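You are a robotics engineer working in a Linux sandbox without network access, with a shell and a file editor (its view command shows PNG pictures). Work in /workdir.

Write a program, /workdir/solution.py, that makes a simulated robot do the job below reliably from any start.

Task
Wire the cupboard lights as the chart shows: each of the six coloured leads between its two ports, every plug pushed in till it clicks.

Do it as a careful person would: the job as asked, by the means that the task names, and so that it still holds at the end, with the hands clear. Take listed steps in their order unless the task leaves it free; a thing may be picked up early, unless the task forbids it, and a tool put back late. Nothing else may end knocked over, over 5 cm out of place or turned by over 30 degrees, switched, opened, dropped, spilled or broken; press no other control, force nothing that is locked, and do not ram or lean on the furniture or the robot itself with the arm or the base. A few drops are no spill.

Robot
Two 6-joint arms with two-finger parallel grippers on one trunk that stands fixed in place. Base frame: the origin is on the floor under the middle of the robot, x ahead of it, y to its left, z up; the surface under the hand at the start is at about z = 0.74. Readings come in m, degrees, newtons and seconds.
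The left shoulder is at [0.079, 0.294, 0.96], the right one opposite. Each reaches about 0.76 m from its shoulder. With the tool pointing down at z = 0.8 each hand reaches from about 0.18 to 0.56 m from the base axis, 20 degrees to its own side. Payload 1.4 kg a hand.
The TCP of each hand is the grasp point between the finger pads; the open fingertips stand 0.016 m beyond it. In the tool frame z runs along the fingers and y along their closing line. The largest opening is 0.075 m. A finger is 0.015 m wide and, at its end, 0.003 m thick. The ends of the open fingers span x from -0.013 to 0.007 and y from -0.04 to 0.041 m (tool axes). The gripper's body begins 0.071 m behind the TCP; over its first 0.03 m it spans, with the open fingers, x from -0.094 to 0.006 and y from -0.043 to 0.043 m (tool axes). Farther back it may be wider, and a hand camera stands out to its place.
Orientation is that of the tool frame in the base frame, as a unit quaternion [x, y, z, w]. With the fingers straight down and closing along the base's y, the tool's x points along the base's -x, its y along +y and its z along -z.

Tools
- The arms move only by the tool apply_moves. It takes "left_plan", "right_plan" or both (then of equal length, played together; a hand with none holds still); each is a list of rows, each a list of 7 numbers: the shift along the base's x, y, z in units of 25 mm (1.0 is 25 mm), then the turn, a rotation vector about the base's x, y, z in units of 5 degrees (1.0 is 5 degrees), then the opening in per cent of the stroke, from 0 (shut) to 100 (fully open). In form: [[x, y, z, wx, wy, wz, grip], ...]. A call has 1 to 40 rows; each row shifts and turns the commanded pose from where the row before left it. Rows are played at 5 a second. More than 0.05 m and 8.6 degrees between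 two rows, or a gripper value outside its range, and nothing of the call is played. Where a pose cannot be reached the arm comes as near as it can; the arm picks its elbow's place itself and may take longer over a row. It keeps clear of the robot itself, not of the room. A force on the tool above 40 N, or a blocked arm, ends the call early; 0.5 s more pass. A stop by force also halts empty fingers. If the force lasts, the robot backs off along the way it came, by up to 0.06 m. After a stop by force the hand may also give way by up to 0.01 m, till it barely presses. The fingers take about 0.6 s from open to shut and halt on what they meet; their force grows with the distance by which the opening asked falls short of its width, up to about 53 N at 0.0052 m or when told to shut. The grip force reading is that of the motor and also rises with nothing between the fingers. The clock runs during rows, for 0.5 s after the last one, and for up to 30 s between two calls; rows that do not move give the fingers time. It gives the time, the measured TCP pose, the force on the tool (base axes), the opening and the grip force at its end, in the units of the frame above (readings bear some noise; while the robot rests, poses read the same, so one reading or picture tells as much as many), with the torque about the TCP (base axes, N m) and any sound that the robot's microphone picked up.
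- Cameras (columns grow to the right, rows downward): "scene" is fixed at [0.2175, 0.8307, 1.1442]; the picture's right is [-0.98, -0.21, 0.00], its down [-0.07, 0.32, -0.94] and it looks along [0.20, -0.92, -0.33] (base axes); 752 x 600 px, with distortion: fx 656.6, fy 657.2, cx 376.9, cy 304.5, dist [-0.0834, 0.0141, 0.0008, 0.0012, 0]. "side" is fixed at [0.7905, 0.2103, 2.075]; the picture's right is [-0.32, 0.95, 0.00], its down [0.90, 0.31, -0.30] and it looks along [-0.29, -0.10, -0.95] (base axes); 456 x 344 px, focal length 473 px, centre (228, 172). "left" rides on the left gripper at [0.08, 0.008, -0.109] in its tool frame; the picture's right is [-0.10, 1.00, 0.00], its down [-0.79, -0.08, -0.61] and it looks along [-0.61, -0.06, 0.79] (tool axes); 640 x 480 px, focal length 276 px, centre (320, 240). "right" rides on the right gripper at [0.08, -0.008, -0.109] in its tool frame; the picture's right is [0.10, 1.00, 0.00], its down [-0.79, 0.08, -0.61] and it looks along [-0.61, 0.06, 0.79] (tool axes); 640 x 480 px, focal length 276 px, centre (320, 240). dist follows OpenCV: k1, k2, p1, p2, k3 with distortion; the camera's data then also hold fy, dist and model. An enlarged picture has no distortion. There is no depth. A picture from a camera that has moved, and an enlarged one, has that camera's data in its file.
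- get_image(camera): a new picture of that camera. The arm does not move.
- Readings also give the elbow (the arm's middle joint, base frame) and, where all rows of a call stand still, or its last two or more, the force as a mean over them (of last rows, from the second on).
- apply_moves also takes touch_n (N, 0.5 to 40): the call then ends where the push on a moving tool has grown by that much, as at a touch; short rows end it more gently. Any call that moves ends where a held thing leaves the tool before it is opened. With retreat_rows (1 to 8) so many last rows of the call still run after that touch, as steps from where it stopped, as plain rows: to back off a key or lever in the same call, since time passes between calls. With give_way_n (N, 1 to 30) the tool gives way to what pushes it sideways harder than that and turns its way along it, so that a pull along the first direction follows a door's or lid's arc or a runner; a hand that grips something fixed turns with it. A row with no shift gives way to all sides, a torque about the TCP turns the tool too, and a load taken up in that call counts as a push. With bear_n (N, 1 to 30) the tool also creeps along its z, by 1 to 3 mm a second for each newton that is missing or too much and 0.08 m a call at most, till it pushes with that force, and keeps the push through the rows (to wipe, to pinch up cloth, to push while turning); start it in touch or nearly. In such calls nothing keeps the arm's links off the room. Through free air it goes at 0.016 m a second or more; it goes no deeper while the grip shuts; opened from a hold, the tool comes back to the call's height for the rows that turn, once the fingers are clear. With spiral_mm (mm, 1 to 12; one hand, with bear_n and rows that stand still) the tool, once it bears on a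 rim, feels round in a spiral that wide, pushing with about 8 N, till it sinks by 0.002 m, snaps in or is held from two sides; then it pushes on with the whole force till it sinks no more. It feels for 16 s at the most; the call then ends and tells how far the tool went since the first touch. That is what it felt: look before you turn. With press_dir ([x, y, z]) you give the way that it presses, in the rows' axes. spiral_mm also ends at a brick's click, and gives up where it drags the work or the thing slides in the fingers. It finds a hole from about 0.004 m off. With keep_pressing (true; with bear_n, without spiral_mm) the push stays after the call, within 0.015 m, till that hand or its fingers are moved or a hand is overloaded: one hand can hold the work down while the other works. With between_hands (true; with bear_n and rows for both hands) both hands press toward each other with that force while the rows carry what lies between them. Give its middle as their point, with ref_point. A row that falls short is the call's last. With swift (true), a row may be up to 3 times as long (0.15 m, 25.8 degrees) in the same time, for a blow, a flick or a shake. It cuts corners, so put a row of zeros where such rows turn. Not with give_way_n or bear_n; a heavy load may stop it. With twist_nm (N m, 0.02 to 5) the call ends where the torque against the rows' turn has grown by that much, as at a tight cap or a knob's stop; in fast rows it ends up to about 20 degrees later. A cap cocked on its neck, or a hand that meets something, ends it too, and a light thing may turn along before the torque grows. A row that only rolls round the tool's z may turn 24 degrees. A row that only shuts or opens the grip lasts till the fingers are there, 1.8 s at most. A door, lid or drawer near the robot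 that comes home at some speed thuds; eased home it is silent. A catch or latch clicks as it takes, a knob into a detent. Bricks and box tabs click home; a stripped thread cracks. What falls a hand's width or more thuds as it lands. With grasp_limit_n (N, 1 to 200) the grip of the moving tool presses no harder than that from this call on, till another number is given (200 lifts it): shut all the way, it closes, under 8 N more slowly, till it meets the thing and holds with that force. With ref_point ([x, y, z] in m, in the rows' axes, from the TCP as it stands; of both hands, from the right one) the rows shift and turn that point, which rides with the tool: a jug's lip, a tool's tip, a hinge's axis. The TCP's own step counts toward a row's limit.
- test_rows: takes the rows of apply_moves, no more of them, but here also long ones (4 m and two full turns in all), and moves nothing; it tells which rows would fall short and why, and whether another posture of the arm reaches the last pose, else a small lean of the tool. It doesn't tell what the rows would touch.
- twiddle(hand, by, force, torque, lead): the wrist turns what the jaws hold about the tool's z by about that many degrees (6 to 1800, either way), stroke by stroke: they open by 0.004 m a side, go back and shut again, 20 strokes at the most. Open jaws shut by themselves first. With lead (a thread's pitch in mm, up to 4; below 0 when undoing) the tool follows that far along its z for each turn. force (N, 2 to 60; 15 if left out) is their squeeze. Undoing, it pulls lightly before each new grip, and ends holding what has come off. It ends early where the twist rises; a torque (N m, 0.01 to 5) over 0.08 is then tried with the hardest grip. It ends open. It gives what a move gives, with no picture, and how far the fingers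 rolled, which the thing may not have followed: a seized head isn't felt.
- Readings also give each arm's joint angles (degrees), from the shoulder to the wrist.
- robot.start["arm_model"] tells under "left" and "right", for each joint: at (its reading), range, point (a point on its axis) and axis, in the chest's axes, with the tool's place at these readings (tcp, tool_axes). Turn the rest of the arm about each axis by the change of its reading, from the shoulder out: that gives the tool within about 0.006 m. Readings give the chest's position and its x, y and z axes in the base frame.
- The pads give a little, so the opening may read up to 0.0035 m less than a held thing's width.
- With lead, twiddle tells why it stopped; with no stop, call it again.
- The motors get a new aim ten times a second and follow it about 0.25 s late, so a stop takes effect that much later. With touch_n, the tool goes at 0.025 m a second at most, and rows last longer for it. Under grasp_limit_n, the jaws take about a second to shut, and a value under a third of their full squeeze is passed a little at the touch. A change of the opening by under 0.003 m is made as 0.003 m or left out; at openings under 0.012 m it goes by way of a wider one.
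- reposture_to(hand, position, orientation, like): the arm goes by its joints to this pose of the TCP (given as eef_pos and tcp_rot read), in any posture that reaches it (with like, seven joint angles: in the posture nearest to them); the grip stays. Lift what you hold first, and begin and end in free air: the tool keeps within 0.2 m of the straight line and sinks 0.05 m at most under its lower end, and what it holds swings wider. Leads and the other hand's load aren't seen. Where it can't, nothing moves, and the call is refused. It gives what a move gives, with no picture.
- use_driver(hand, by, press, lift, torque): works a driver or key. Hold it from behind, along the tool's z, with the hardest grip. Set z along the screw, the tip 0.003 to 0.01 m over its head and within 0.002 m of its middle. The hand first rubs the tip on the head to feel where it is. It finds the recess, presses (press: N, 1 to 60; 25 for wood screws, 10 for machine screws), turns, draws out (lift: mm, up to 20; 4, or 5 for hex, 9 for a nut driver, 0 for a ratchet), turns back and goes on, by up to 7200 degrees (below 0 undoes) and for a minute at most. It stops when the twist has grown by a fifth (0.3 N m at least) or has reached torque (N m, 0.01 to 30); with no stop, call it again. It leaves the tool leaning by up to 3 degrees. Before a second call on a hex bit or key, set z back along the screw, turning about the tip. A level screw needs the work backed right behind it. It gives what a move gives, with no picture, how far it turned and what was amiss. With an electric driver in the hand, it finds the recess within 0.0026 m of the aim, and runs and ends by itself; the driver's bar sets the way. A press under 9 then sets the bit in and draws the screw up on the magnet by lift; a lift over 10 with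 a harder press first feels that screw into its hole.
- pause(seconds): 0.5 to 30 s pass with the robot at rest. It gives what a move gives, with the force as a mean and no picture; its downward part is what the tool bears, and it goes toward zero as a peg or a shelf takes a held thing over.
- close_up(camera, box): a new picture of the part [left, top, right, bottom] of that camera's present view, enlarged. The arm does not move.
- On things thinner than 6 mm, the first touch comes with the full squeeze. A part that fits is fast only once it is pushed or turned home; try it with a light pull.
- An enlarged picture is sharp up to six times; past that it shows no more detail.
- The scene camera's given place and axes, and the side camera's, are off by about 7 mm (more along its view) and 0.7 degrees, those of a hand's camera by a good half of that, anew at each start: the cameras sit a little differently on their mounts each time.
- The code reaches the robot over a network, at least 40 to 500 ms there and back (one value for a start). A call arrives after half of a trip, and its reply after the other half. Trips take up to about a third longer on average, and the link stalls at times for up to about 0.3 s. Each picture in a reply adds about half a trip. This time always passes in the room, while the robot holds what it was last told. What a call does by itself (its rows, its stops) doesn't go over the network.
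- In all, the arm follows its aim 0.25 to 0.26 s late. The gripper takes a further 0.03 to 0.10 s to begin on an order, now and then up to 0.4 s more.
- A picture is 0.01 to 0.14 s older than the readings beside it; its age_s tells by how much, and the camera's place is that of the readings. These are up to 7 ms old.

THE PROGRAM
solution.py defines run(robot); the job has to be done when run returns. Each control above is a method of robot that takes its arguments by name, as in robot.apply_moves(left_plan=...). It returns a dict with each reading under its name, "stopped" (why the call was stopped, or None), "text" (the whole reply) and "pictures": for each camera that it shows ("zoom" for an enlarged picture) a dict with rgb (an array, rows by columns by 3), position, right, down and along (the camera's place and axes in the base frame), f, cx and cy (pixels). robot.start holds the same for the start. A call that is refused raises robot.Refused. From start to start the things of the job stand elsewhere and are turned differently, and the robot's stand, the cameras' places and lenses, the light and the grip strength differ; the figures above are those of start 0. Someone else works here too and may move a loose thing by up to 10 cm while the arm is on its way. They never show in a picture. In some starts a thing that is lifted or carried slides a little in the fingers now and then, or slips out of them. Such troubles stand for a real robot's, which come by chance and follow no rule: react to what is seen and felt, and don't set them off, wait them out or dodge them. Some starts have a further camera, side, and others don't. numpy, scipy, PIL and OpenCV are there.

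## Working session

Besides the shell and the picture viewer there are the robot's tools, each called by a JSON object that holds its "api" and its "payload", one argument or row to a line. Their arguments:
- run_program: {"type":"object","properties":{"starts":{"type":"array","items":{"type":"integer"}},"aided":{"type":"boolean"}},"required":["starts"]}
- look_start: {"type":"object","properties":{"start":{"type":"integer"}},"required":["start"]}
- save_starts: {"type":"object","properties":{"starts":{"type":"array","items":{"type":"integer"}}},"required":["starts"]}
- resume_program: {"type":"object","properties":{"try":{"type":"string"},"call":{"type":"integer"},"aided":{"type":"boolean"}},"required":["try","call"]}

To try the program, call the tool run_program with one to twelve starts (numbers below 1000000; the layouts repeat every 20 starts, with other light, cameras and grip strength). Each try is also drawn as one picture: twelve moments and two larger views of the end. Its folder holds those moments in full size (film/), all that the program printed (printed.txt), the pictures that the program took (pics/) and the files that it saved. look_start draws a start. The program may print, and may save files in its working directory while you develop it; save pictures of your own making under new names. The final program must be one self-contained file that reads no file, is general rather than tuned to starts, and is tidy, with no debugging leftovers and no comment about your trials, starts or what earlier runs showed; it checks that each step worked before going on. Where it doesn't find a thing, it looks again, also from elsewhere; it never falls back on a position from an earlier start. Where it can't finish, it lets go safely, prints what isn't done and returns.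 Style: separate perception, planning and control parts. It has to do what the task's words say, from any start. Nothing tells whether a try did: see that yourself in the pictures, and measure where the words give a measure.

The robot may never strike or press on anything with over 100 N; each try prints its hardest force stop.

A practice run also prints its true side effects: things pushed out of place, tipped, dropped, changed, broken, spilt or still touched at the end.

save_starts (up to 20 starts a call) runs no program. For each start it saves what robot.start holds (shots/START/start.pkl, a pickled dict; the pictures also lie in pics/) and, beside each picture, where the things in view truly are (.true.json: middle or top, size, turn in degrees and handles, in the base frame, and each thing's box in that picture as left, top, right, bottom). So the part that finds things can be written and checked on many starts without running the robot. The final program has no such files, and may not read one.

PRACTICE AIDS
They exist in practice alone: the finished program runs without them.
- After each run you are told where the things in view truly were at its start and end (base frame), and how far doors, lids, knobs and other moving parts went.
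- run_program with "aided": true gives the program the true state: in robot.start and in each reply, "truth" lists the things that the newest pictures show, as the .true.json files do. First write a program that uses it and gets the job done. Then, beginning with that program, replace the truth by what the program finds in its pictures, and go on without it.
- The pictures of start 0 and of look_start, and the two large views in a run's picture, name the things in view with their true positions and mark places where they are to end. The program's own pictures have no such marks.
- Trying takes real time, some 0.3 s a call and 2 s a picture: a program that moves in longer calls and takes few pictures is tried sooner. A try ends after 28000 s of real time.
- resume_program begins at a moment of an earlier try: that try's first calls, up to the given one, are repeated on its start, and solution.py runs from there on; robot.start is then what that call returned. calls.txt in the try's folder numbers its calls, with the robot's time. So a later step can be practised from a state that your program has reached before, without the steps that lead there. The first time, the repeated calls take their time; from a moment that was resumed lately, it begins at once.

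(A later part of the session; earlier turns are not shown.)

View /workdir/v/l.png

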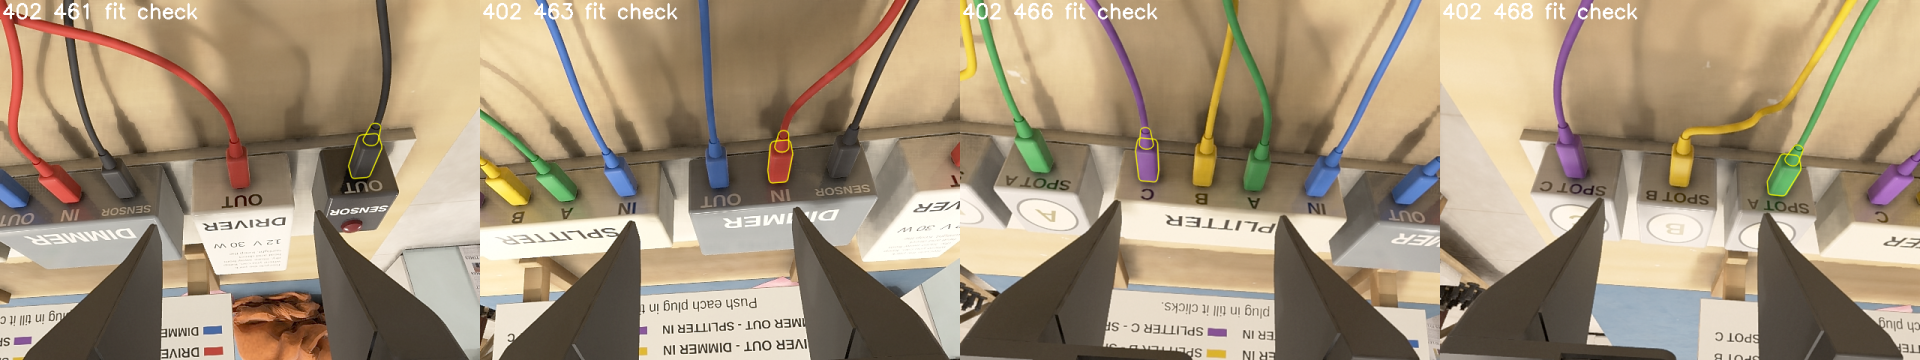

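{"api": "run_program", "payload": {
  "starts": [501,523,545,566,588,609,631,652,674,697,719,740]
}}

```text
start 501: the program ran to its end; ended at 1003 s after 422 calls; force stops 0; side effects: none; picture: runs/025_start501/film.png
truly, at the start (base frame, m): red lead middle [0.369, 0.331, 0.743]; red plug middle [0.47, 0.384, 0.746], turned -78.0 degrees; red plug middle [0.483, 0.326, 0.746], turned -78.0 degrees; black lead middle [0.345, 0.207, 0.743]; black plug middle [0.461, 0.21, 0.746], turned -104.0 degrees; black plug middle [0.447, 0.152, 0.746], turned -104.0 degrees; blue lead middle [0.341, 0.072, 0.743]; blue plug middle [0.451, 0.102, 0.746], turned -90.0 degrees; blue plug middle [0.45, 0.042, 0.746], turned -90.0 degrees; yellow lead middle [0.302, -0.022, 0.744]; yellow plug middle [0.413, 0.01, 0.746], turned -88.0 degrees; yellow plug middle [0.411, -0.049, 0.747], turned -89.0 degrees; green lead middle [0.375, -0.092, 0.743]; green plug middle [0.482, -0.117, 0.746], turned -119.0 degrees; green plug middle [0.46, -0.173, 0.746], turned -120.0 degrees; purple lead middle [0.321, -0.256, 0.743]
truly, at the end (base frame, m): red lead middle [0.424, 0.213, 0.759]; red plug middle [0.526, 0.255, 0.776], turned -90.0 degrees; red plug middle [0.526, 0.135, 0.776], turned -90.0 degrees; black lead middle [0.423, 0.246, 0.76]; black plug middle [0.527, 0.335, 0.776], turned -90.0 degrees; black plug middle [0.527, 0.175, 0.776], turned -90.0 degrees; blue lead middle [0.418, 0.061, 0.759]; blue plug middle [0.526, 0.095, 0.776], turned -90.0 degrees; blue plug middle [0.525, 0.03, 0.776], turned -90.0 degrees; yellow lead middle [0.425, -0.126, 0.761]; yellow plug middle [0.526, -0.05, 0.776], turned -90.0 degrees; yellow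 plug middle [0.526, -0.226, 0.776], turned -91.0 degrees; green lead middle [0.423, -0.099, 0.759]; green plug middle [0.526, -0.014, 0.776], turned -90.0 degrees; green plug middle [0.525, -0.158, 0.776], turned -90.0 degrees; purple lead middle [0.428, -0.19, 0.763]
All twelve plugs have clicked into their ports.

start 523: the program ran to its end; ended at 839 s after 410 calls; force stops 0; side effects: none; picture: runs/025_start523/film.png
truly, at the start (base frame, m): red lead middle [0.341, 0.22, 0.743]; red plug middle [0.452, 0.25, 0.746], turned -90.0 degrees; red plug middle [0.451, 0.19, 0.746], turned -90.0 degrees; black lead middle [0.332, 0.135, 0.743]; black plug middle [0.448, 0.148, 0.746], turned -99.0 degrees; black plug middle [0.438, 0.088, 0.746], turned -99.0 degrees; blue lead middle [0.347, -0.025, 0.743]; blue plug middle [0.457, 0.004, 0.746], turned -91.0 degrees; blue plug middle [0.457, -0.056, 0.746], turned -91.0 degrees; yellow lead middle [0.35, -0.137, 0.743]; yellow plug middle [0.455, -0.094, 0.746], turned -83.0 degrees; yellow plug middle [0.462, -0.154, 0.746], turned -83.0 degrees; green lead middle [0.275, -0.257, 0.743]; green plug middle [0.383, -0.223, 0.746], turned -88.0 degrees; green plug middle [0.386, -0.283, 0.746], turned -88.0 degrees; purple lead middle [0.318, -0.45, 0.743]
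truly, at the end (base frame, m): red lead middle [0.422, 0.11, 0.76]; red plug middle [0.525, 0.155, 0.776], turned -91.0 degrees; red plug middle [0.526, 0.035, 0.776], turned -91.0 degrees; black lead middle [0.424, 0.141, 0.759]; black plug middle [0.528, 0.235, 0.776], turned -89.0 degrees; black plug middle [0.528, 0.075, 0.776], turned -90.0 degrees; blue lead middle [0.417, -0.04, 0.758]; blue plug middle [0.524, -0.005, 0.775], turned -90.0 degrees; blue plug middle [0.526, -0.07, 0.776], turned -90.0 degrees; yellow lead middle [0.425, -0.229, 0.76]; yellow plug middle [0.526, -0.15, 0.776], turned -90.0 degrees; yellow plug middle [0.526, -0.326, 0.776], turned -91.0 degrees; green lead middle [0.424, -0.197, 0.759]; green plug middle [0.526, -0.114, 0.776], turned -90.0 degrees; green plug middle [0.525, -0.258, 0.776], turned -91.0 degrees; purple lead middle [0.428, -0.291, 0.761]
All twelve plugs have clicked into their ports.

start 545: the program ran to its end; ended at 884 s after 405 calls; force stops 0; side effects: none; picture: runs/025_start545/film.png
truly, at the start (base frame, m): red lead middle [0.332, 0.122, 0.743]; red plug middle [0.429, 0.182, 0.746], turned -74.0 degrees; red plug middle [0.446, 0.124, 0.746], turned -74.0 degrees; black lead middle [0.292, 0.007, 0.745]; black plug middle [0.37, 0.086, 0.746], turned -57.0 degrees; black plug middle [0.403, 0.049, 0.747], turned -63.0 degrees; blue lead middle [0.288, -0.015, 0.744]; blue plug middle [0.401, -0.036, 0.746], turned -115.0 degrees; blue plug middle [0.372, -0.089, 0.746], turned -114.0 degrees; yellow lead middle [0.325, -0.227, 0.743]; yellow plug middle [0.401, -0.142, 0.746], turned -57.0 degrees; yellow plug middle [0.433, -0.192, 0.746], turned -57.0 degrees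; green lead middle [0.256, -0.33, 0.743]; green plug middle [0.365, -0.296, 0.746], turned -88.0 degrees; green plug middle [0.367, -0.356, 0.746], turned -88.0 degrees; purple lead middle [0.306, -0.503, 0.743]
truly, at the end (base frame, m): red lead middle [0.371, 0.06, 0.76]; red plug middle [0.476, 0.105, 0.776], turned -91.0 degrees; red plug middle [0.475, -0.014, 0.776], turned -92.0 degrees; black lead middle [0.38, 0.079, 0.758]; black plug middle [0.477, 0.185, 0.776], turned -90.0 degrees; black plug middle [0.478, 0.025, 0.776], turned -90.0 degrees; blue lead middle [0.38, -0.047, 0.761]; blue plug middle [0.476, -0.055, 0.776], turned -91.0 degrees; blue plug middle [0.475, -0.12, 0.776], turned -91.0 degrees; yellow lead middle [0.376, -0.274, 0.758]; yellow plug middle [0.476, -0.2, 0.776], turned -90.0 degrees; yellow plug middle [0.474, -0.375, 0.776], turned -92.0 degrees; green lead middle [0.373, -0.248, 0.759]; green plug middle [0.475, -0.165, 0.776], turned -88.0 degrees; green plug middle [0.476, -0.308, 0.776], turned -90.0 degrees; purple lead middle [0.379, -0.34, 0.761]
All twelve plugs have clicked into their ports.

start 566: the program ran to its end; ended at 977 s after 403 calls; force stops 0; side effects: none; picture: runs/025_start566/film.png
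truly, at the start (base frame, m): red lead middle [0.275, 0.192, 0.743]; red plug middle [0.366, 0.258, 0.746], turned -66.0 degrees; red plug middle [0.386, 0.211, 0.746], turned -68.0 degrees; black lead middle [0.295, 0.15, 0.746]; black plug middle [0.417, 0.123, 0.746], turned -113.0 degrees; black plug middle [0.366, 0.065, 0.746], turned -119.0 degrees; blue lead middle [0.279, 0.016, 0.743]; blue plug middle [0.392, -0.002, 0.746], turned -115.0 degrees; blue plug middle [0.366, -0.057, 0.746], turned -115.0 degrees; yellow lead middle [0.322, -0.137, 0.743]; yellow plug middle [0.432, -0.108, 0.746], turned -91.0 degrees; yellow plug middle [0.431, -0.168, 0.746], turned -90.0 degrees; green lead middle [0.301, -0.273, 0.744]; green plug middle [0.408, -0.215, 0.746], turned -73.0 degrees; green plug middle [0.401, -0.26, 0.747], turned -63.0 degrees; purple lead middle [0.326, -0.354, 0.744]
truly, at the end (base frame, m): red lead middle [0.399, 0.064, 0.766]; red plug middle [0.475, 0.154, 0.776], turned -88.0 degrees; red plug middle [0.476, 0.035, 0.777], turned -90.0 degrees; black lead middle [0.377, 0.137, 0.759]; black plug middle [0.478, 0.235, 0.776], turned -90.0 degrees; black plug middle [0.478, 0.075, 0.776], turned -90.0 degrees; blue lead middle [0.367, -0.038, 0.759]; blue plug middle [0.476, -0.005, 0.776], turned -91.0 degrees; blue plug middle [0.474, -0.07, 0.776], turned -90.0 degrees; yellow lead middle [0.386, -0.212, 0.759]; yellow plug middle [0.476, -0.15, 0.776], turned -91.0 degrees; yellow plug middle [0.475, -0.325, 0.776], turned -93.0 degrees; green lead middle [0.379, -0.195, 0.756]; green plug middle [0.476, -0.114, 0.776], turned -89.0 degrees; green plug middle [0.476, -0.258, 0.776], turned -89.0 degrees; purple lead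 middle [0.381, -0.281, 0.762]
All twelve plugs have clicked into their ports.

start 588: the program ran to its end; ended at 910 s after 425 calls; force stops 0; side effects: none; picture: runs/025_start588/film.png
truly, at the start (base frame, m): red lead middle [0.288, 0.278, 0.743]; red plug middle [0.401, 0.269, 0.746], turned -110.0 degrees; red plug middle [0.381, 0.213, 0.746], turned -110.0 degrees; black lead middle [0.314, 0.041, 0.743]; black plug middle [0.397, 0.1, 0.746], turned -51.0 degrees; black plug middle [0.435, 0.053, 0.746], turned -51.0 degrees; blue lead middle [0.274, -0.025, 0.743]; blue plug middle [0.384, 0.006, 0.746], turned -90.0 degrees; blue plug middle [0.384, -0.054, 0.746], turned -90.0 degrees; yellow lead middle [0.25, -0.179, 0.744]; yellow plug middle [0.345, -0.116, 0.746], turned -72.0 degrees; yellow plug middle [0.364, -0.173, 0.747], turned -72.0 degrees; green lead middle [0.336, -0.182, 0.743]; green plug middle [0.447, -0.155, 0.746], turned -92.0 degrees; green plug middle [0.445, -0.215, 0.746], turned -92.0 degrees; purple lead middle [0.308, -0.404, 0.743]
truly, at the end (base frame, m): red lead middle [0.369, 0.098, 0.759]; red plug middle [0.475, 0.155, 0.777], turned -90.0 degrees; red plug middle [0.475, 0.035, 0.776], turned -90.0 degrees; black lead middle [0.376, 0.171, 0.758]; black plug middle [0.478, 0.235, 0.776], turned -89.0 degrees; black plug middle [0.478, 0.075, 0.776], turned -90.0 degrees; blue lead middle [0.368, -0.039, 0.758]; blue plug middle [0.476, -0.005, 0.776], turned -90.0 degrees; blue plug middle [0.476, -0.07, 0.776], turned -90.0 degrees; yellow lead middle [0.374, -0.238, 0.758]; yellow plug middle [0.476, -0.15, 0.776], turned -90.0 degrees; yellow plug middle [0.476, -0.326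, 0.776], turned -91.0 degrees; green lead middle [0.372, -0.192, 0.758]; green plug middle [0.475, -0.114, 0.776], turned -89.0 degrees; green plug middle [0.476, -0.258, 0.776], turned -90.0 degrees; purple lead middle [0.378, -0.29, 0.761]
All twelve plugs have clicked into their ports.

start 609: the program ran to its end; ended at 1096 s after 541 calls; force stops 0; side effects: none; picture: runs/025_start609/film.png
truly, at the start (base frame, m): red lead middle [0.283, 0.174, 0.743]; red plug middle [0.387, 0.22, 0.746], turned -82.0 degrees; red plug middle [0.396, 0.161, 0.746], turned -82.0 degrees; black lead middle [0.362, 0.083, 0.743]; black plug middle [0.474, 0.115, 0.746], turned -89.0 degrees; black plug middle [0.474, 0.055, 0.746], turned -89.0 degrees; blue lead middle [0.356, -0.018, 0.743]; blue plug middle [0.47, -0.01, 0.746], turned -101.0 degrees; blue plug middle [0.458, -0.069, 0.746], turned -101.0 degrees; yellow lead middle [0.326, -0.121, 0.743]; yellow plug middle [0.439, -0.137, 0.746], turned -113.0 degrees; yellow plug middle [0.415, -0.192, 0.746], turned -113.0 degrees; green lead middle [0.292, -0.299, 0.744]; green plug middle [0.395, -0.249, 0.746], turned -80.0 degrees; green plug middle [0.405, -0.31, 0.747], turned -79.0 degrees; purple lead middle [0.382, -0.34, 0.743]
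truly, at the end (base frame, m): red lead middle [0.42, 0.103, 0.76]; red plug middle [0.525, 0.155, 0.776], turned -90.0 degrees; red plug middle [0.526, 0.035, 0.776], turned -91.0 degrees; black lead middle [0.427, 0.135, 0.76]; black plug middle [0.527, 0.235, 0.776], turned -89.0 degrees; black plug middle [0.528, 0.075, 0.776], turned -90.0 degrees; blue lead middle [0.418, -0.038, 0.759]; blue plug middle [0.526, -0.005, 0.776], turned -90.0 degrees; blue plug middle [0.526, -0.07, 0.776], turned -90.0 degrees; yellow lead middle [0.431, -0.214, 0.76]; yellow plug middle [0.525, -0.15, 0.775], turned -90.0 degrees; yellow plug middle [0.525, -0.325, 0.776], turned -93.0 degrees; green lead middle [0.424, -0.203, 0.758]; green plug middle [0.526, -0.114, 0.776], turned -90.0 degrees; green plug middle [0.526, -0.258, 0.776], turned -90.0 degrees; purple lead middle [0.442, -0.266, 0.763]
Setback: something holds the green lead back.
Setback: the fingers have missed the green lead.
Setback: something holds the green lead back.
All twelve plugs have clicked into their ports.

start 631: the program ran to its end; ended at 915 s after 457 calls; force stops 0; side effects: none; picture: runs/025_start631/film.png
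truly, at the start (base frame, m): red lead middle [0.329, 0.395, 0.743]; red plug middle [0.44, 0.37, 0.746], turned -118.0 degrees; red plug middle [0.412, 0.317, 0.746], turned -118.0 degrees; black lead middle [0.299, 0.154, 0.743]; black plug middle [0.388, 0.229, 0.746], turned -64.0 degrees; black plug middle [0.413, 0.175, 0.746], turned -67.0 degrees; blue lead middle [0.297, 0.097, 0.745]; blue plug middle [0.416, 0.102, 0.746], turned -98.0 degrees; blue plug middle [0.395, 0.053, 0.746], turned -97.0 degrees; yellow lead middle [0.333, -0.095, 0.743]; yellow plug middle [0.42, -0.022, 0.746], turned -65.0 degrees; yellow plug middle [0.445, -0.076, 0.746], turned -65.0 degrees; green lead middle [0.295, -0.234, 0.743]; green plug middle [0.38, -0.158, 0.746], turned -67.0 degrees; green plug middle [0.406, -0.212, 0.746], turned -63.0 degrees; purple lead middle [0.264, -0.279, 0.745]
truly, at the end (base frame, m): red lead middle [0.369, 0.197, 0.758]; red plug middle [0.476, 0.255, 0.776], turned -90.0 degrees; red plug middle [0.476, 0.135, 0.776], turned -90.0 degrees; black lead middle [0.373, 0.247, 0.76]; black plug middle [0.478, 0.335, 0.776], turned -90.0 degrees; black plug middle [0.478, 0.175, 0.776], turned -90.0 degrees; blue lead middle [0.368, 0.06, 0.759]; blue plug middle [0.476, 0.095, 0.776], turned -90.0 degrees; blue plug middle [0.475, 0.03, 0.776], turned -90.0 degrees; yellow lead middle [0.375, -0.127, 0.76]; yellow plug middle [0.476, -0.05, 0.776], turned -90.0 degrees; yellow plug middle [0.475, -0.225, 0.776], turned -92.0 degrees; green lead middle [0.373, -0.099, 0.76]; green plug middle [0.476, -0.015, 0.776], turned -88.0 degrees; green plug middle [0.476, -0.158, 0.776], turned -90.0 degrees; purple lead middle [0.378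, -0.19, 0.763]
Setback: the black plug has turned in the fingers.
All twelve plugs have clicked into their ports.

start 652: the program ran to its end; ended at 1221 s after 634 calls; force stops 0; side effects: none; picture: runs/025_start652/film.png
truly, at the start (base frame, m): red lead middle [0.364, 0.238, 0.743]; red plug middle [0.461, 0.299, 0.746], turned -73.0 degrees; red plug middle [0.478, 0.241, 0.746], turned -73.0 degrees; black lead middle [0.34, 0.127, 0.744]; black plug middle [0.448, 0.181, 0.746], turned -77.0 degrees; black plug middle [0.45, 0.125, 0.747], turned -74.0 degrees; blue lead middle [0.373, 0.061, 0.744]; blue plug middle [0.477, 0.079, 0.746], turned -101.0 degrees; blue plug middle [0.488, 0.018, 0.746], turned -98.0 degrees; yellow lead middle [0.337, -0.121, 0.743]; yellow plug middle [0.44, -0.074, 0.746], turned -80.0 degrees; yellow plug middle [0.45, -0.133, 0.746], turned -80.0 degrees; green lead middle [0.263, -0.139, 0.744]; green plug middle [0.375, -0.163, 0.746], turned -117.0 degrees; green plug middle [0.345, -0.216, 0.747], turned -118.0 degrees; purple lead middle [0.329, -0.262, 0.743]
truly, at the end (base frame, m): red lead middle [0.421, 0.152, 0.761]; red plug middle [0.526, 0.205, 0.776], turned -90.0 degrees; red plug middle [0.525, 0.086, 0.775], turned -92.0 degrees; black lead middle [0.423, 0.199, 0.759]; black plug middle [0.528, 0.285, 0.776], turned -90.0 degrees; black plug middle [0.528, 0.125, 0.776], turned -90.0 degrees; blue lead middle [0.446, 0.07, 0.765]; blue plug middle [0.525, 0.045, 0.775], turned -91.0 degrees; blue plug middle [0.526, -0.019, 0.776], turned -92.0 degrees; yellow lead middle [0.454, -0.225, 0.766]; yellow plug middle [0.526, -0.1, 0.776], turned -89.0 degrees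; yellow plug middle [0.525, -0.276, 0.775], turned -92.0 degrees; green lead middle [0.421, -0.135, 0.759]; green plug middle [0.526, -0.064, 0.776], turned -90.0 degrees; green plug middle [0.526, -0.208, 0.776], turned -90.0 degrees; purple lead middle [0.442, -0.269, 0.758]
Setback: something holds the black lead back.
Setback: the purple plug does not go into SPOT C.
Setback: the fingers have met something on the way down.
All twelve plugs have clicked into their ports.

start 674: the program ran to its end; ended at 1005 s after 443 calls; force stops 0; side effects: none; picture: runs/025_start674/film.png
truly, at the start (base frame, m): red lead middle [0.315, 0.404, 0.743]; red plug middle [0.427, 0.428, 0.746], turned -93.0 degrees; red plug middle [0.423, 0.368, 0.746], turned -93.0 degrees; black lead middle [0.299, 0.243, 0.743]; black plug middle [0.408, 0.283, 0.746], turned -85.0 degrees; black plug middle [0.414, 0.223, 0.746], turned -85.0 degrees; blue lead middle [0.313, 0.154, 0.743]; blue plug middle [0.427, 0.156, 0.746], turned -104.0 degrees; blue plug middle [0.412, 0.098, 0.746], turned -104.0 degrees; yellow lead middle [0.297, 0.0, 0.743]; yellow plug middle [0.409, 0.013, 0.746], turned -98.0 degrees; yellow plug middle [0.402, -0.046, 0.746], turned -99.0 degrees; green lead middle [0.274, -0.076, 0.743]; green plug middle [0.386, -0.099, 0.746], turned -117.0 degrees; green plug middle [0.358, -0.152, 0.746], turned -118.0 degrees; purple lead middle [0.288, -0.264, 0.743]
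truly, at the end (base frame, m): red lead middle [0.369, 0.248, 0.758]; red plug middle [0.476, 0.305, 0.776], turned -90.0 degrees; red plug middle [0.476, 0.185, 0.776], turned -91.0 degrees; black lead middle [0.372, 0.299, 0.76]; black plug middle [0.478, 0.385, 0.776], turned -90.0 degrees; black plug middle [0.477, 0.225, 0.776], turned -90.0 degrees; blue lead middle [0.367, 0.11, 0.759]; blue plug middle [0.476, 0.145, 0.776], turned -90.0 degrees; blue plug middle [0.475, 0.08, 0.776], turned -90.0 degrees; yellow lead middle [0.376, -0.074, 0.759]; yellow plug middle [0.476, 0.0, 0.776], turned -90.0 degrees; yellow plug middle [0.474, -0.175, 0.776], turned -92.0 degrees; green lead middle [0.373, -0.048, 0.759]; green plug middle [0.476, 0.036, 0.776], turned -89.0 degrees; green plug middle [0.476, -0.108, 0.776], turned -90.0 degrees; purple lead middle [0.378, -0.139, 0.762]
All twelve plugs have clicked into their ports.

start 697: the program ran to its end; ended at 824 s after 403 calls; force stops 0; side effects: none; picture: runs/025_start697/film.png
truly, at the start (base frame, m): red lead middle [0.31, 0.187, 0.743]; red plug middle [0.417, 0.226, 0.746], turned -86.0 degrees; red plug middle [0.422, 0.166, 0.746], turned -86.0 degrees; black lead middle [0.34, 0.059, 0.743]; black plug middle [0.438, 0.121, 0.746], turned -73.0 degrees; black plug middle [0.456, 0.064, 0.746], turned -73.0 degrees; blue lead middle [0.345, -0.042, 0.743]; blue plug middle [0.452, -0.002, 0.746], turned -85.0 degrees; blue plug middle [0.457, -0.062, 0.746], turned -85.0 degrees; yellow lead middle [0.334, -0.167, 0.743]; yellow plug middle [0.433, -0.11, 0.746], turned -76.0 degrees; yellow plug middle [0.448, -0.169, 0.746], turned -76.0 degrees; green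 lead middle [0.363, -0.302, 0.743]; green plug middle [0.453, -0.247, 0.746], turned -62.0 degrees; green plug middle [0.481, -0.3, 0.746], turned -62.0 degrees; purple lead middle [0.248, -0.358, 0.742]
truly, at the end (base frame, m): red lead middle [0.42, 0.107, 0.76]; red plug middle [0.525, 0.155, 0.776], turned -90.0 degrees; red plug middle [0.526, 0.035, 0.776], turned -91.0 degrees; black lead middle [0.426, 0.138, 0.76]; black plug middle [0.528, 0.235, 0.776], turned -89.0 degrees; black plug middle [0.528, 0.075, 0.776], turned -90.0 degrees; blue lead middle [0.418, -0.039, 0.759]; blue plug middle [0.526, -0.005, 0.776], turned -91.0 degrees; blue plug middle [0.526, -0.07, 0.776], turned -90.0 degrees; yellow lead middle [0.426, -0.221, 0.761]; yellow plug middle [0.526, -0.15, 0.776], turned -90.0 degrees; yellow plug middle [0.524, -0.325, 0.775], turned -92.0 degrees; green lead middle [0.422, -0.191, 0.759]; green plug middle [0.525, -0.115, 0.776], turned -88.0 degrees; green plug middle [0.526, -0.258, 0.776], turned -90.0 degrees; purple lead middle [0.428, -0.289, 0.763]
All twelve plugs have clicked into their ports.

start 719: the program ran to its end; ended at 946 s after 474 calls; force stops 0; side effects: none; picture: runs/025_start719/film.png
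truly, at the start (base frame, m): red lead middle [0.328, 0.277, 0.743]; red plug middle [0.43, 0.327, 0.746], turned -79.0 degrees; red plug middle [0.441, 0.268, 0.746], turned -79.0 degrees; black lead middle [0.382, 0.147, 0.743]; black plug middle [0.496, 0.169, 0.746], turned -94.0 degrees; black plug middle [0.492, 0.109, 0.746], turned -94.0 degrees; blue lead middle [0.369, 0.004, 0.744]; blue plug middle [0.486, 0.034, 0.746], turned -87.0 degrees; blue plug middle [0.471, -0.024, 0.746], turned -86.0 degrees; yellow lead middle [0.36, -0.064, 0.744]; yellow plug middle [0.476, -0.072, 0.747], turned -109.0 degrees; yellow plug middle [0.454, -0.121, 0.746], turned -100.0 degrees; green lead middle [0.26, -0.233, 0.742]; green plug middle [0.353, -0.167, 0.746], turned -70.0 degrees; green plug middle [0.373, -0.224, 0.746], turned -70.0 degrees; purple lead middle [0.35, -0.335, 0.743]
truly, at the end (base frame, m): red lead middle [0.493, 0.096, 0.765]; red plug middle [0.526, 0.205, 0.776], turned -89.0 degrees; red plug middle [0.526, 0.085, 0.776], turned -90.0 degrees; black lead middle [0.425, 0.193, 0.76]; black plug middle [0.528, 0.285, 0.776], turned -89.0 degrees; black plug middle [0.528, 0.125, 0.776], turned -90.0 degrees; blue lead middle [0.418, 0.01, 0.758]; blue plug middle [0.526, 0.045, 0.776], turned -90.0 degrees; blue plug middle [0.526, -0.02, 0.775], turned -90.0 degrees; yellow lead middle [0.427, -0.174, 0.758]; yellow plug middle [0.526, -0.1, 0.776], turned -91.0 degrees; yellow plug middle [0.525, -0.276, 0.776], turned -91.0 degrees; green lead middle [0.423, -0.148, 0.759]; green plug middle [0.526, -0.064, 0.776], turned -89.0 degrees; green plug middle [0.526, -0.208, 0.776], turned -90.0 degrees; purple lead middle [0.429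, -0.24, 0.761]
All twelve plugs have clicked into their ports.

start 740: the program ran to its end; ended at 933 s after 449 calls; force stops 0; side effects: none; picture: runs/025_start740/film.png
truly, at the start (base frame, m): red lead middle [0.323, 0.278, 0.743]; red plug middle [0.424, 0.331, 0.746], turned -77.0 degrees; red plug middle [0.437, 0.273, 0.746], turned -77.0 degrees; black lead middle [0.36, 0.193, 0.744]; black plug middle [0.471, 0.224, 0.746], turned -88.0 degrees; black plug middle [0.473, 0.164, 0.747], turned -93.0 degrees; blue lead middle [0.35, 0.129, 0.744]; blue plug middle [0.46, 0.086, 0.746], turned -121.0 degrees; blue plug middle [0.42, 0.047, 0.746], turned -123.0 degrees; yellow lead middle [0.328, -0.052, 0.743]; yellow plug middle [0.437, -0.021, 0.746], turned -89.0 degrees; yellow plug middle [0.438, -0.081, 0.746], turned -89.0 degrees; green lead middle [0.263, -0.192, 0.744]; green plug middle [0.349, -0.117, 0.746], turned -64.0 degrees; green plug middle [0.375, -0.172, 0.747], turned -66.0 degrees; purple lead middle [0.298, -0.241, 0.743]
truly, at the end (base frame, m): red lead middle [0.42, 0.206, 0.76]; red plug middle [0.526, 0.255, 0.776], turned -90.0 degrees; red plug middle [0.526, 0.135, 0.776], turned -91.0 degrees; black lead middle [0.426, 0.237, 0.76]; black plug middle [0.527, 0.335, 0.776], turned -89.0 degrees; black plug middle [0.528, 0.175, 0.776], turned -89.0 degrees; blue lead middle [0.418, 0.063, 0.759]; blue plug middle [0.526, 0.095, 0.776], turned -90.0 degrees; blue plug middle [0.526, 0.03, 0.776], turned -90.0 degrees; yellow lead middle [0.425, -0.127, 0.758]; yellow plug middle [0.525, -0.05, 0.776], turned -90.0 degrees; yellow plug middle [0.526, -0.226, 0.776], turned -91.0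 degrees; green lead middle [0.424, -0.105, 0.759]; green plug middle [0.524, -0.015, 0.776], turned -88.0 degrees; green plug middle [0.526, -0.158, 0.776], turned -90.0 degrees; purple lead middle [0.428, -0.189, 0.761]
All twelve plugs have clicked into their ports.
```

```bash
cd /workdir && cmp solution.py final_1430.py && echo same && ls runs/025_start501 && ls runs/025_start501/pics | tail -8 && python - <<'E'
import glob,cv2,numpy as np
def sheet(k,out):
    ims=[]
    for d in sorted(glob.glob('runs/025_*')):
        fs=sorted(glob.glob(d+'/pics/*.png'),key=lambda f:int(f.split('/')[-1].split('_')[0]))
        fs=[f for f in fs if 'zoom' in f]
        im=cv2.resize(cv2.imread(fs[k]),(500,375))
        cv2.putText(im,d[-3:]+' '+fs[k].split('/')[-1],(4,22),0,.7,(255,255,255),2);ims.append(im)
    cv2.imwrite(out,np.vstack([np.hstack(ims[i:i+4]) for i in range(0,12,4)]))
sheet(-1,'v/end_spots.png');sheet(-2,'v/end_splitter.png')
E
```

```text
same
calls.txt
film
film.png
pics
printed.txt
solution.py
469_zoom.json
469_zoom.png
471_zoom.json
471_zoom.png
474_zoom.json
474_zoom.png
476_zoom.json
476_zoom.png
```

View /workdir/v/end_spots.png

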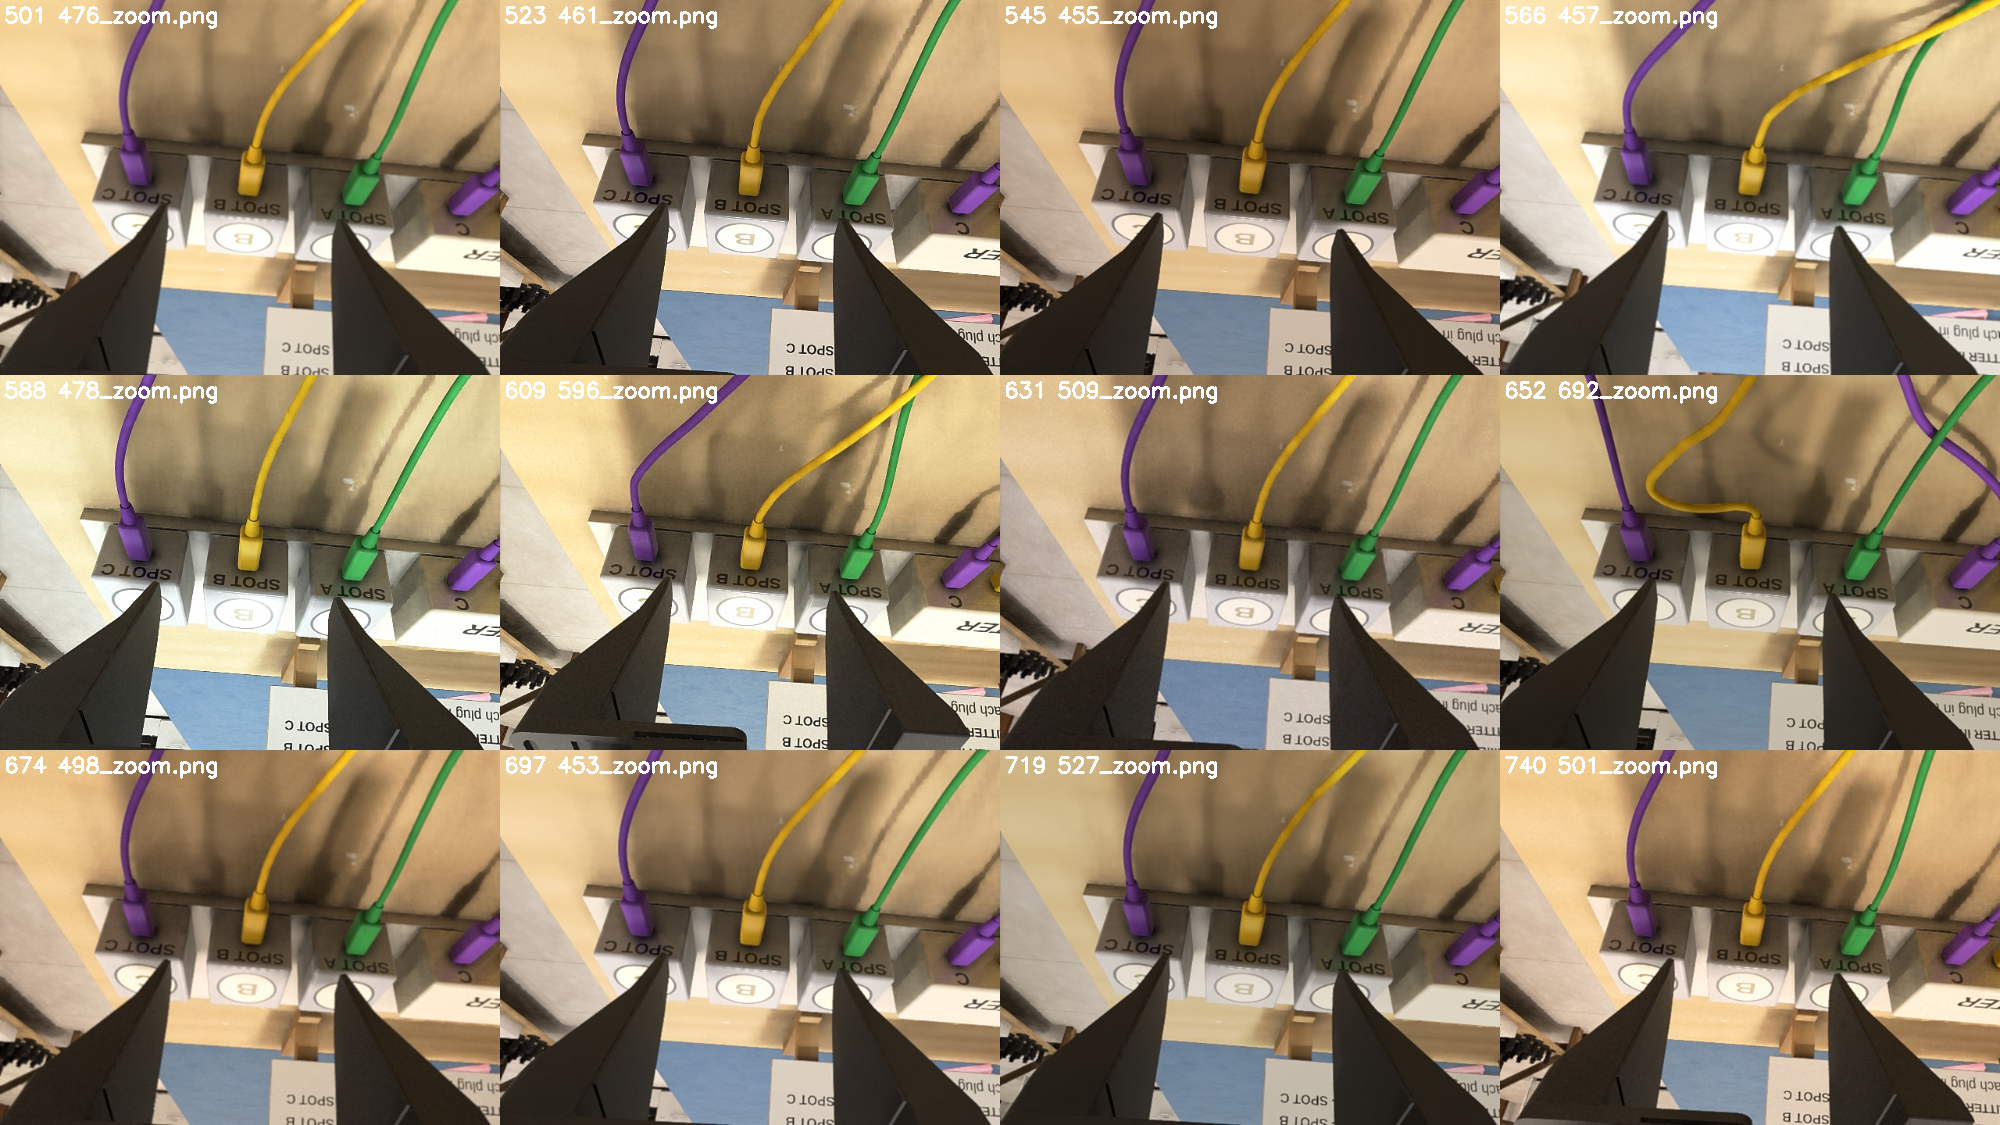

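View /workdir/v/end_splitter.png

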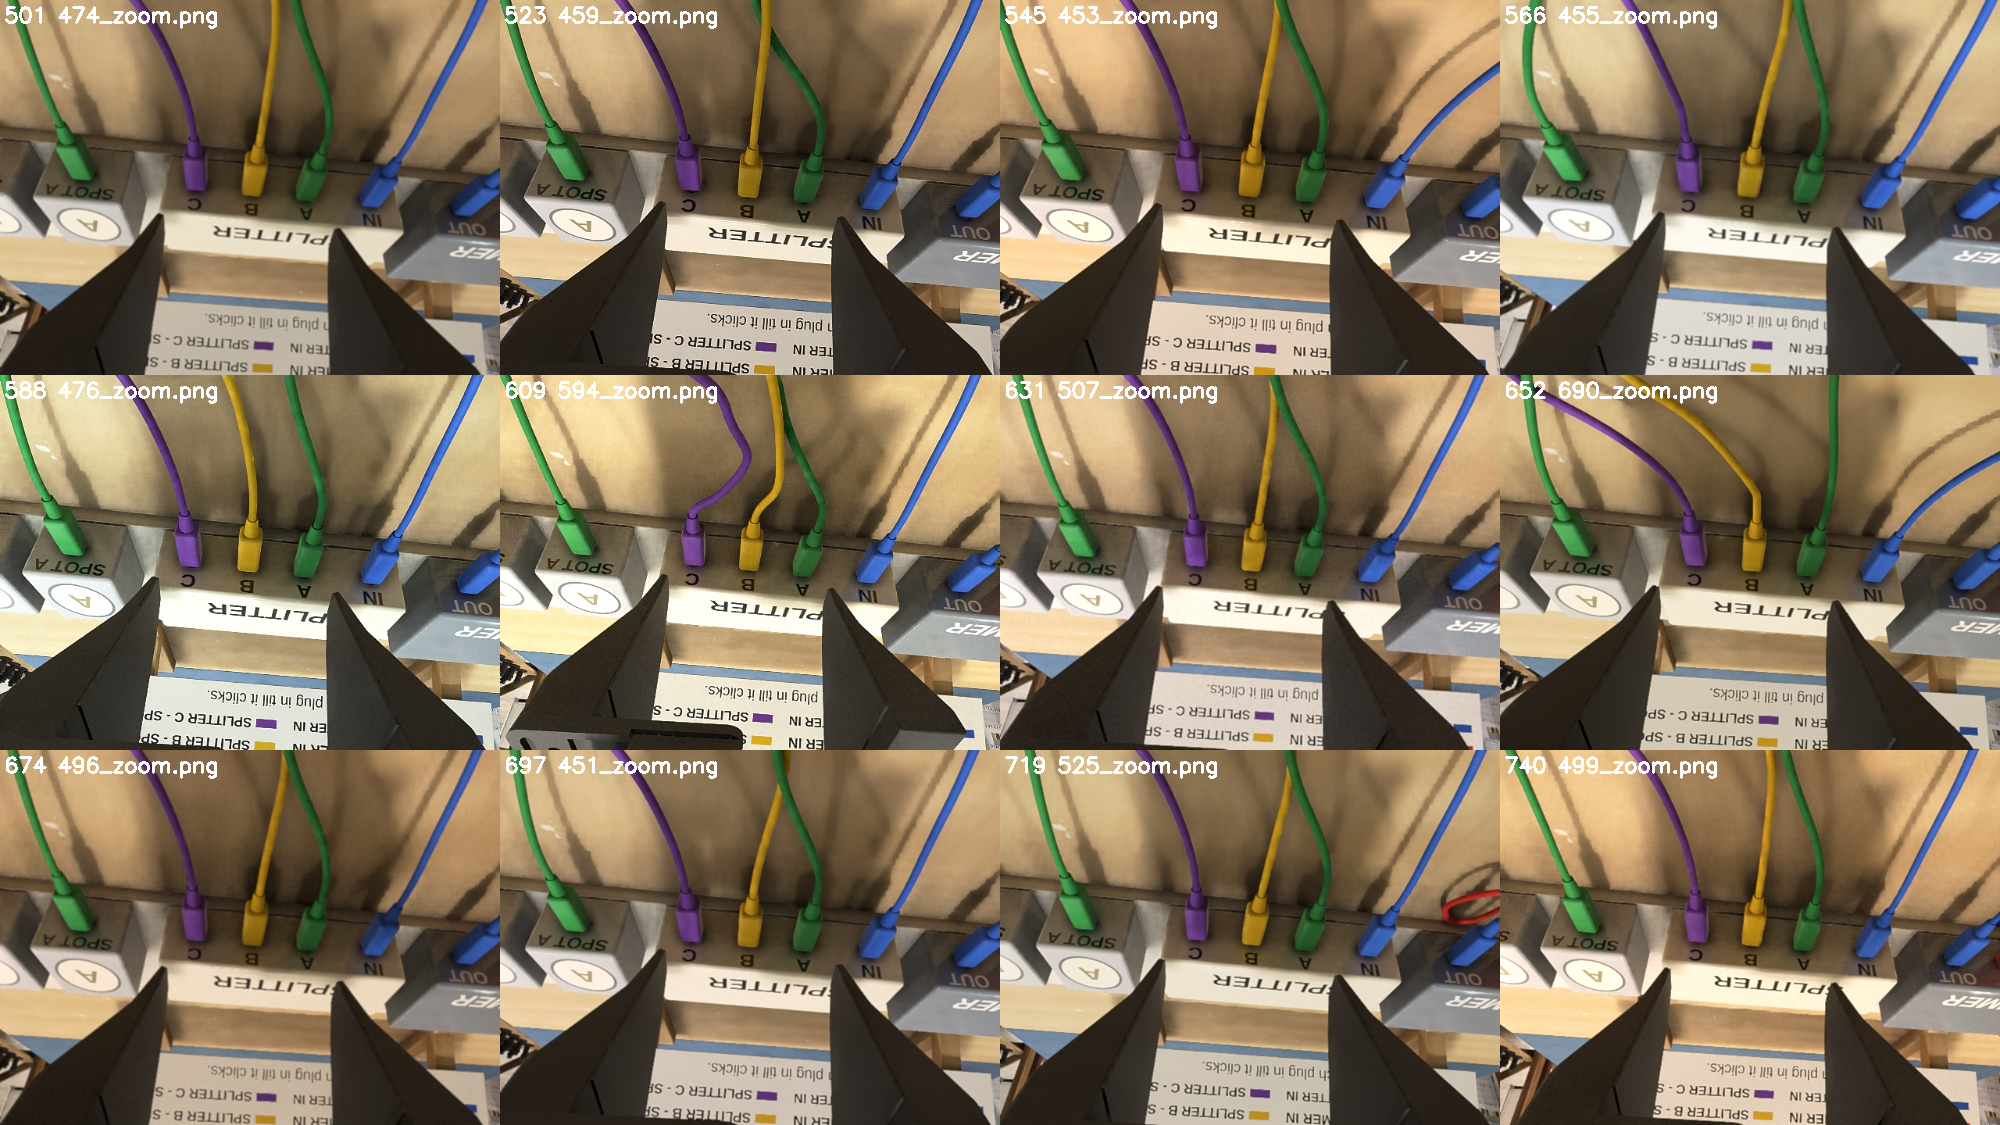

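View /workdir/runs/025_start719/film.png

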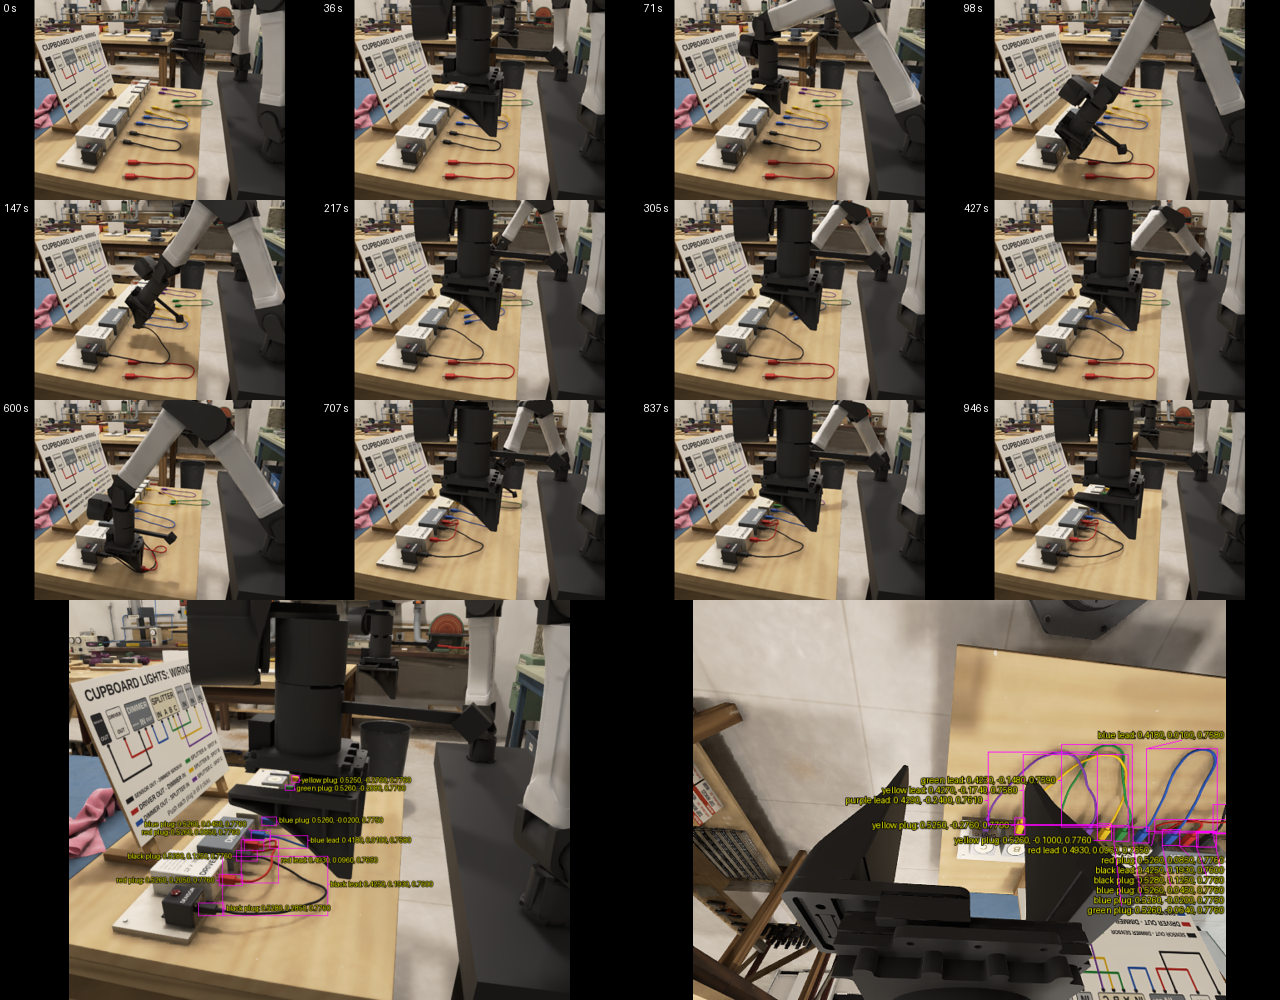

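```bash
cd /workdir && head -5 runs/025_start609/calls.txt | cut -c1-250; echo; grep -i -h -o -E "(stop|thud|pop|slip|drop|left the|refus)[^;]{0,80}" runs/025_*/calls.txt | sort | uniq -c | sort -rn | head -20; echo; for d in runs/025_*; do echo $d $(grep -c Setback $d/printed.txt) $(grep -c "Not done" $d/printed.txt); done; cmp solution.py runs/025_start740/solution.py && echo "solution.py is the one that ran"; tail -8 solution.py
```

```text
1 2.7 s apply_moves
2 4.8 s apply_moves
3 5.0 s get_image
4 7.1 s apply_moves
5 7.3 s get_image


runs/025_start501 0 0
runs/025_start523 0 0
runs/025_start545 0 0
runs/025_start566 0 0
runs/025_start588 0 0
runs/025_start609 3 0
runs/025_start631 1 0
runs/025_start652 3 0
runs/025_start674 0 0
runs/025_start697 0 0
runs/025_start719 0 0
runs/025_start740 0 0
solution.py is the one that ran
        if len(self.seated) == len(PORTS):
            print("All twelve plugs have clicked into their ports.")


def run(robot):
    job = Job(robot)
    attempt(job.run)
    job.finish()
```

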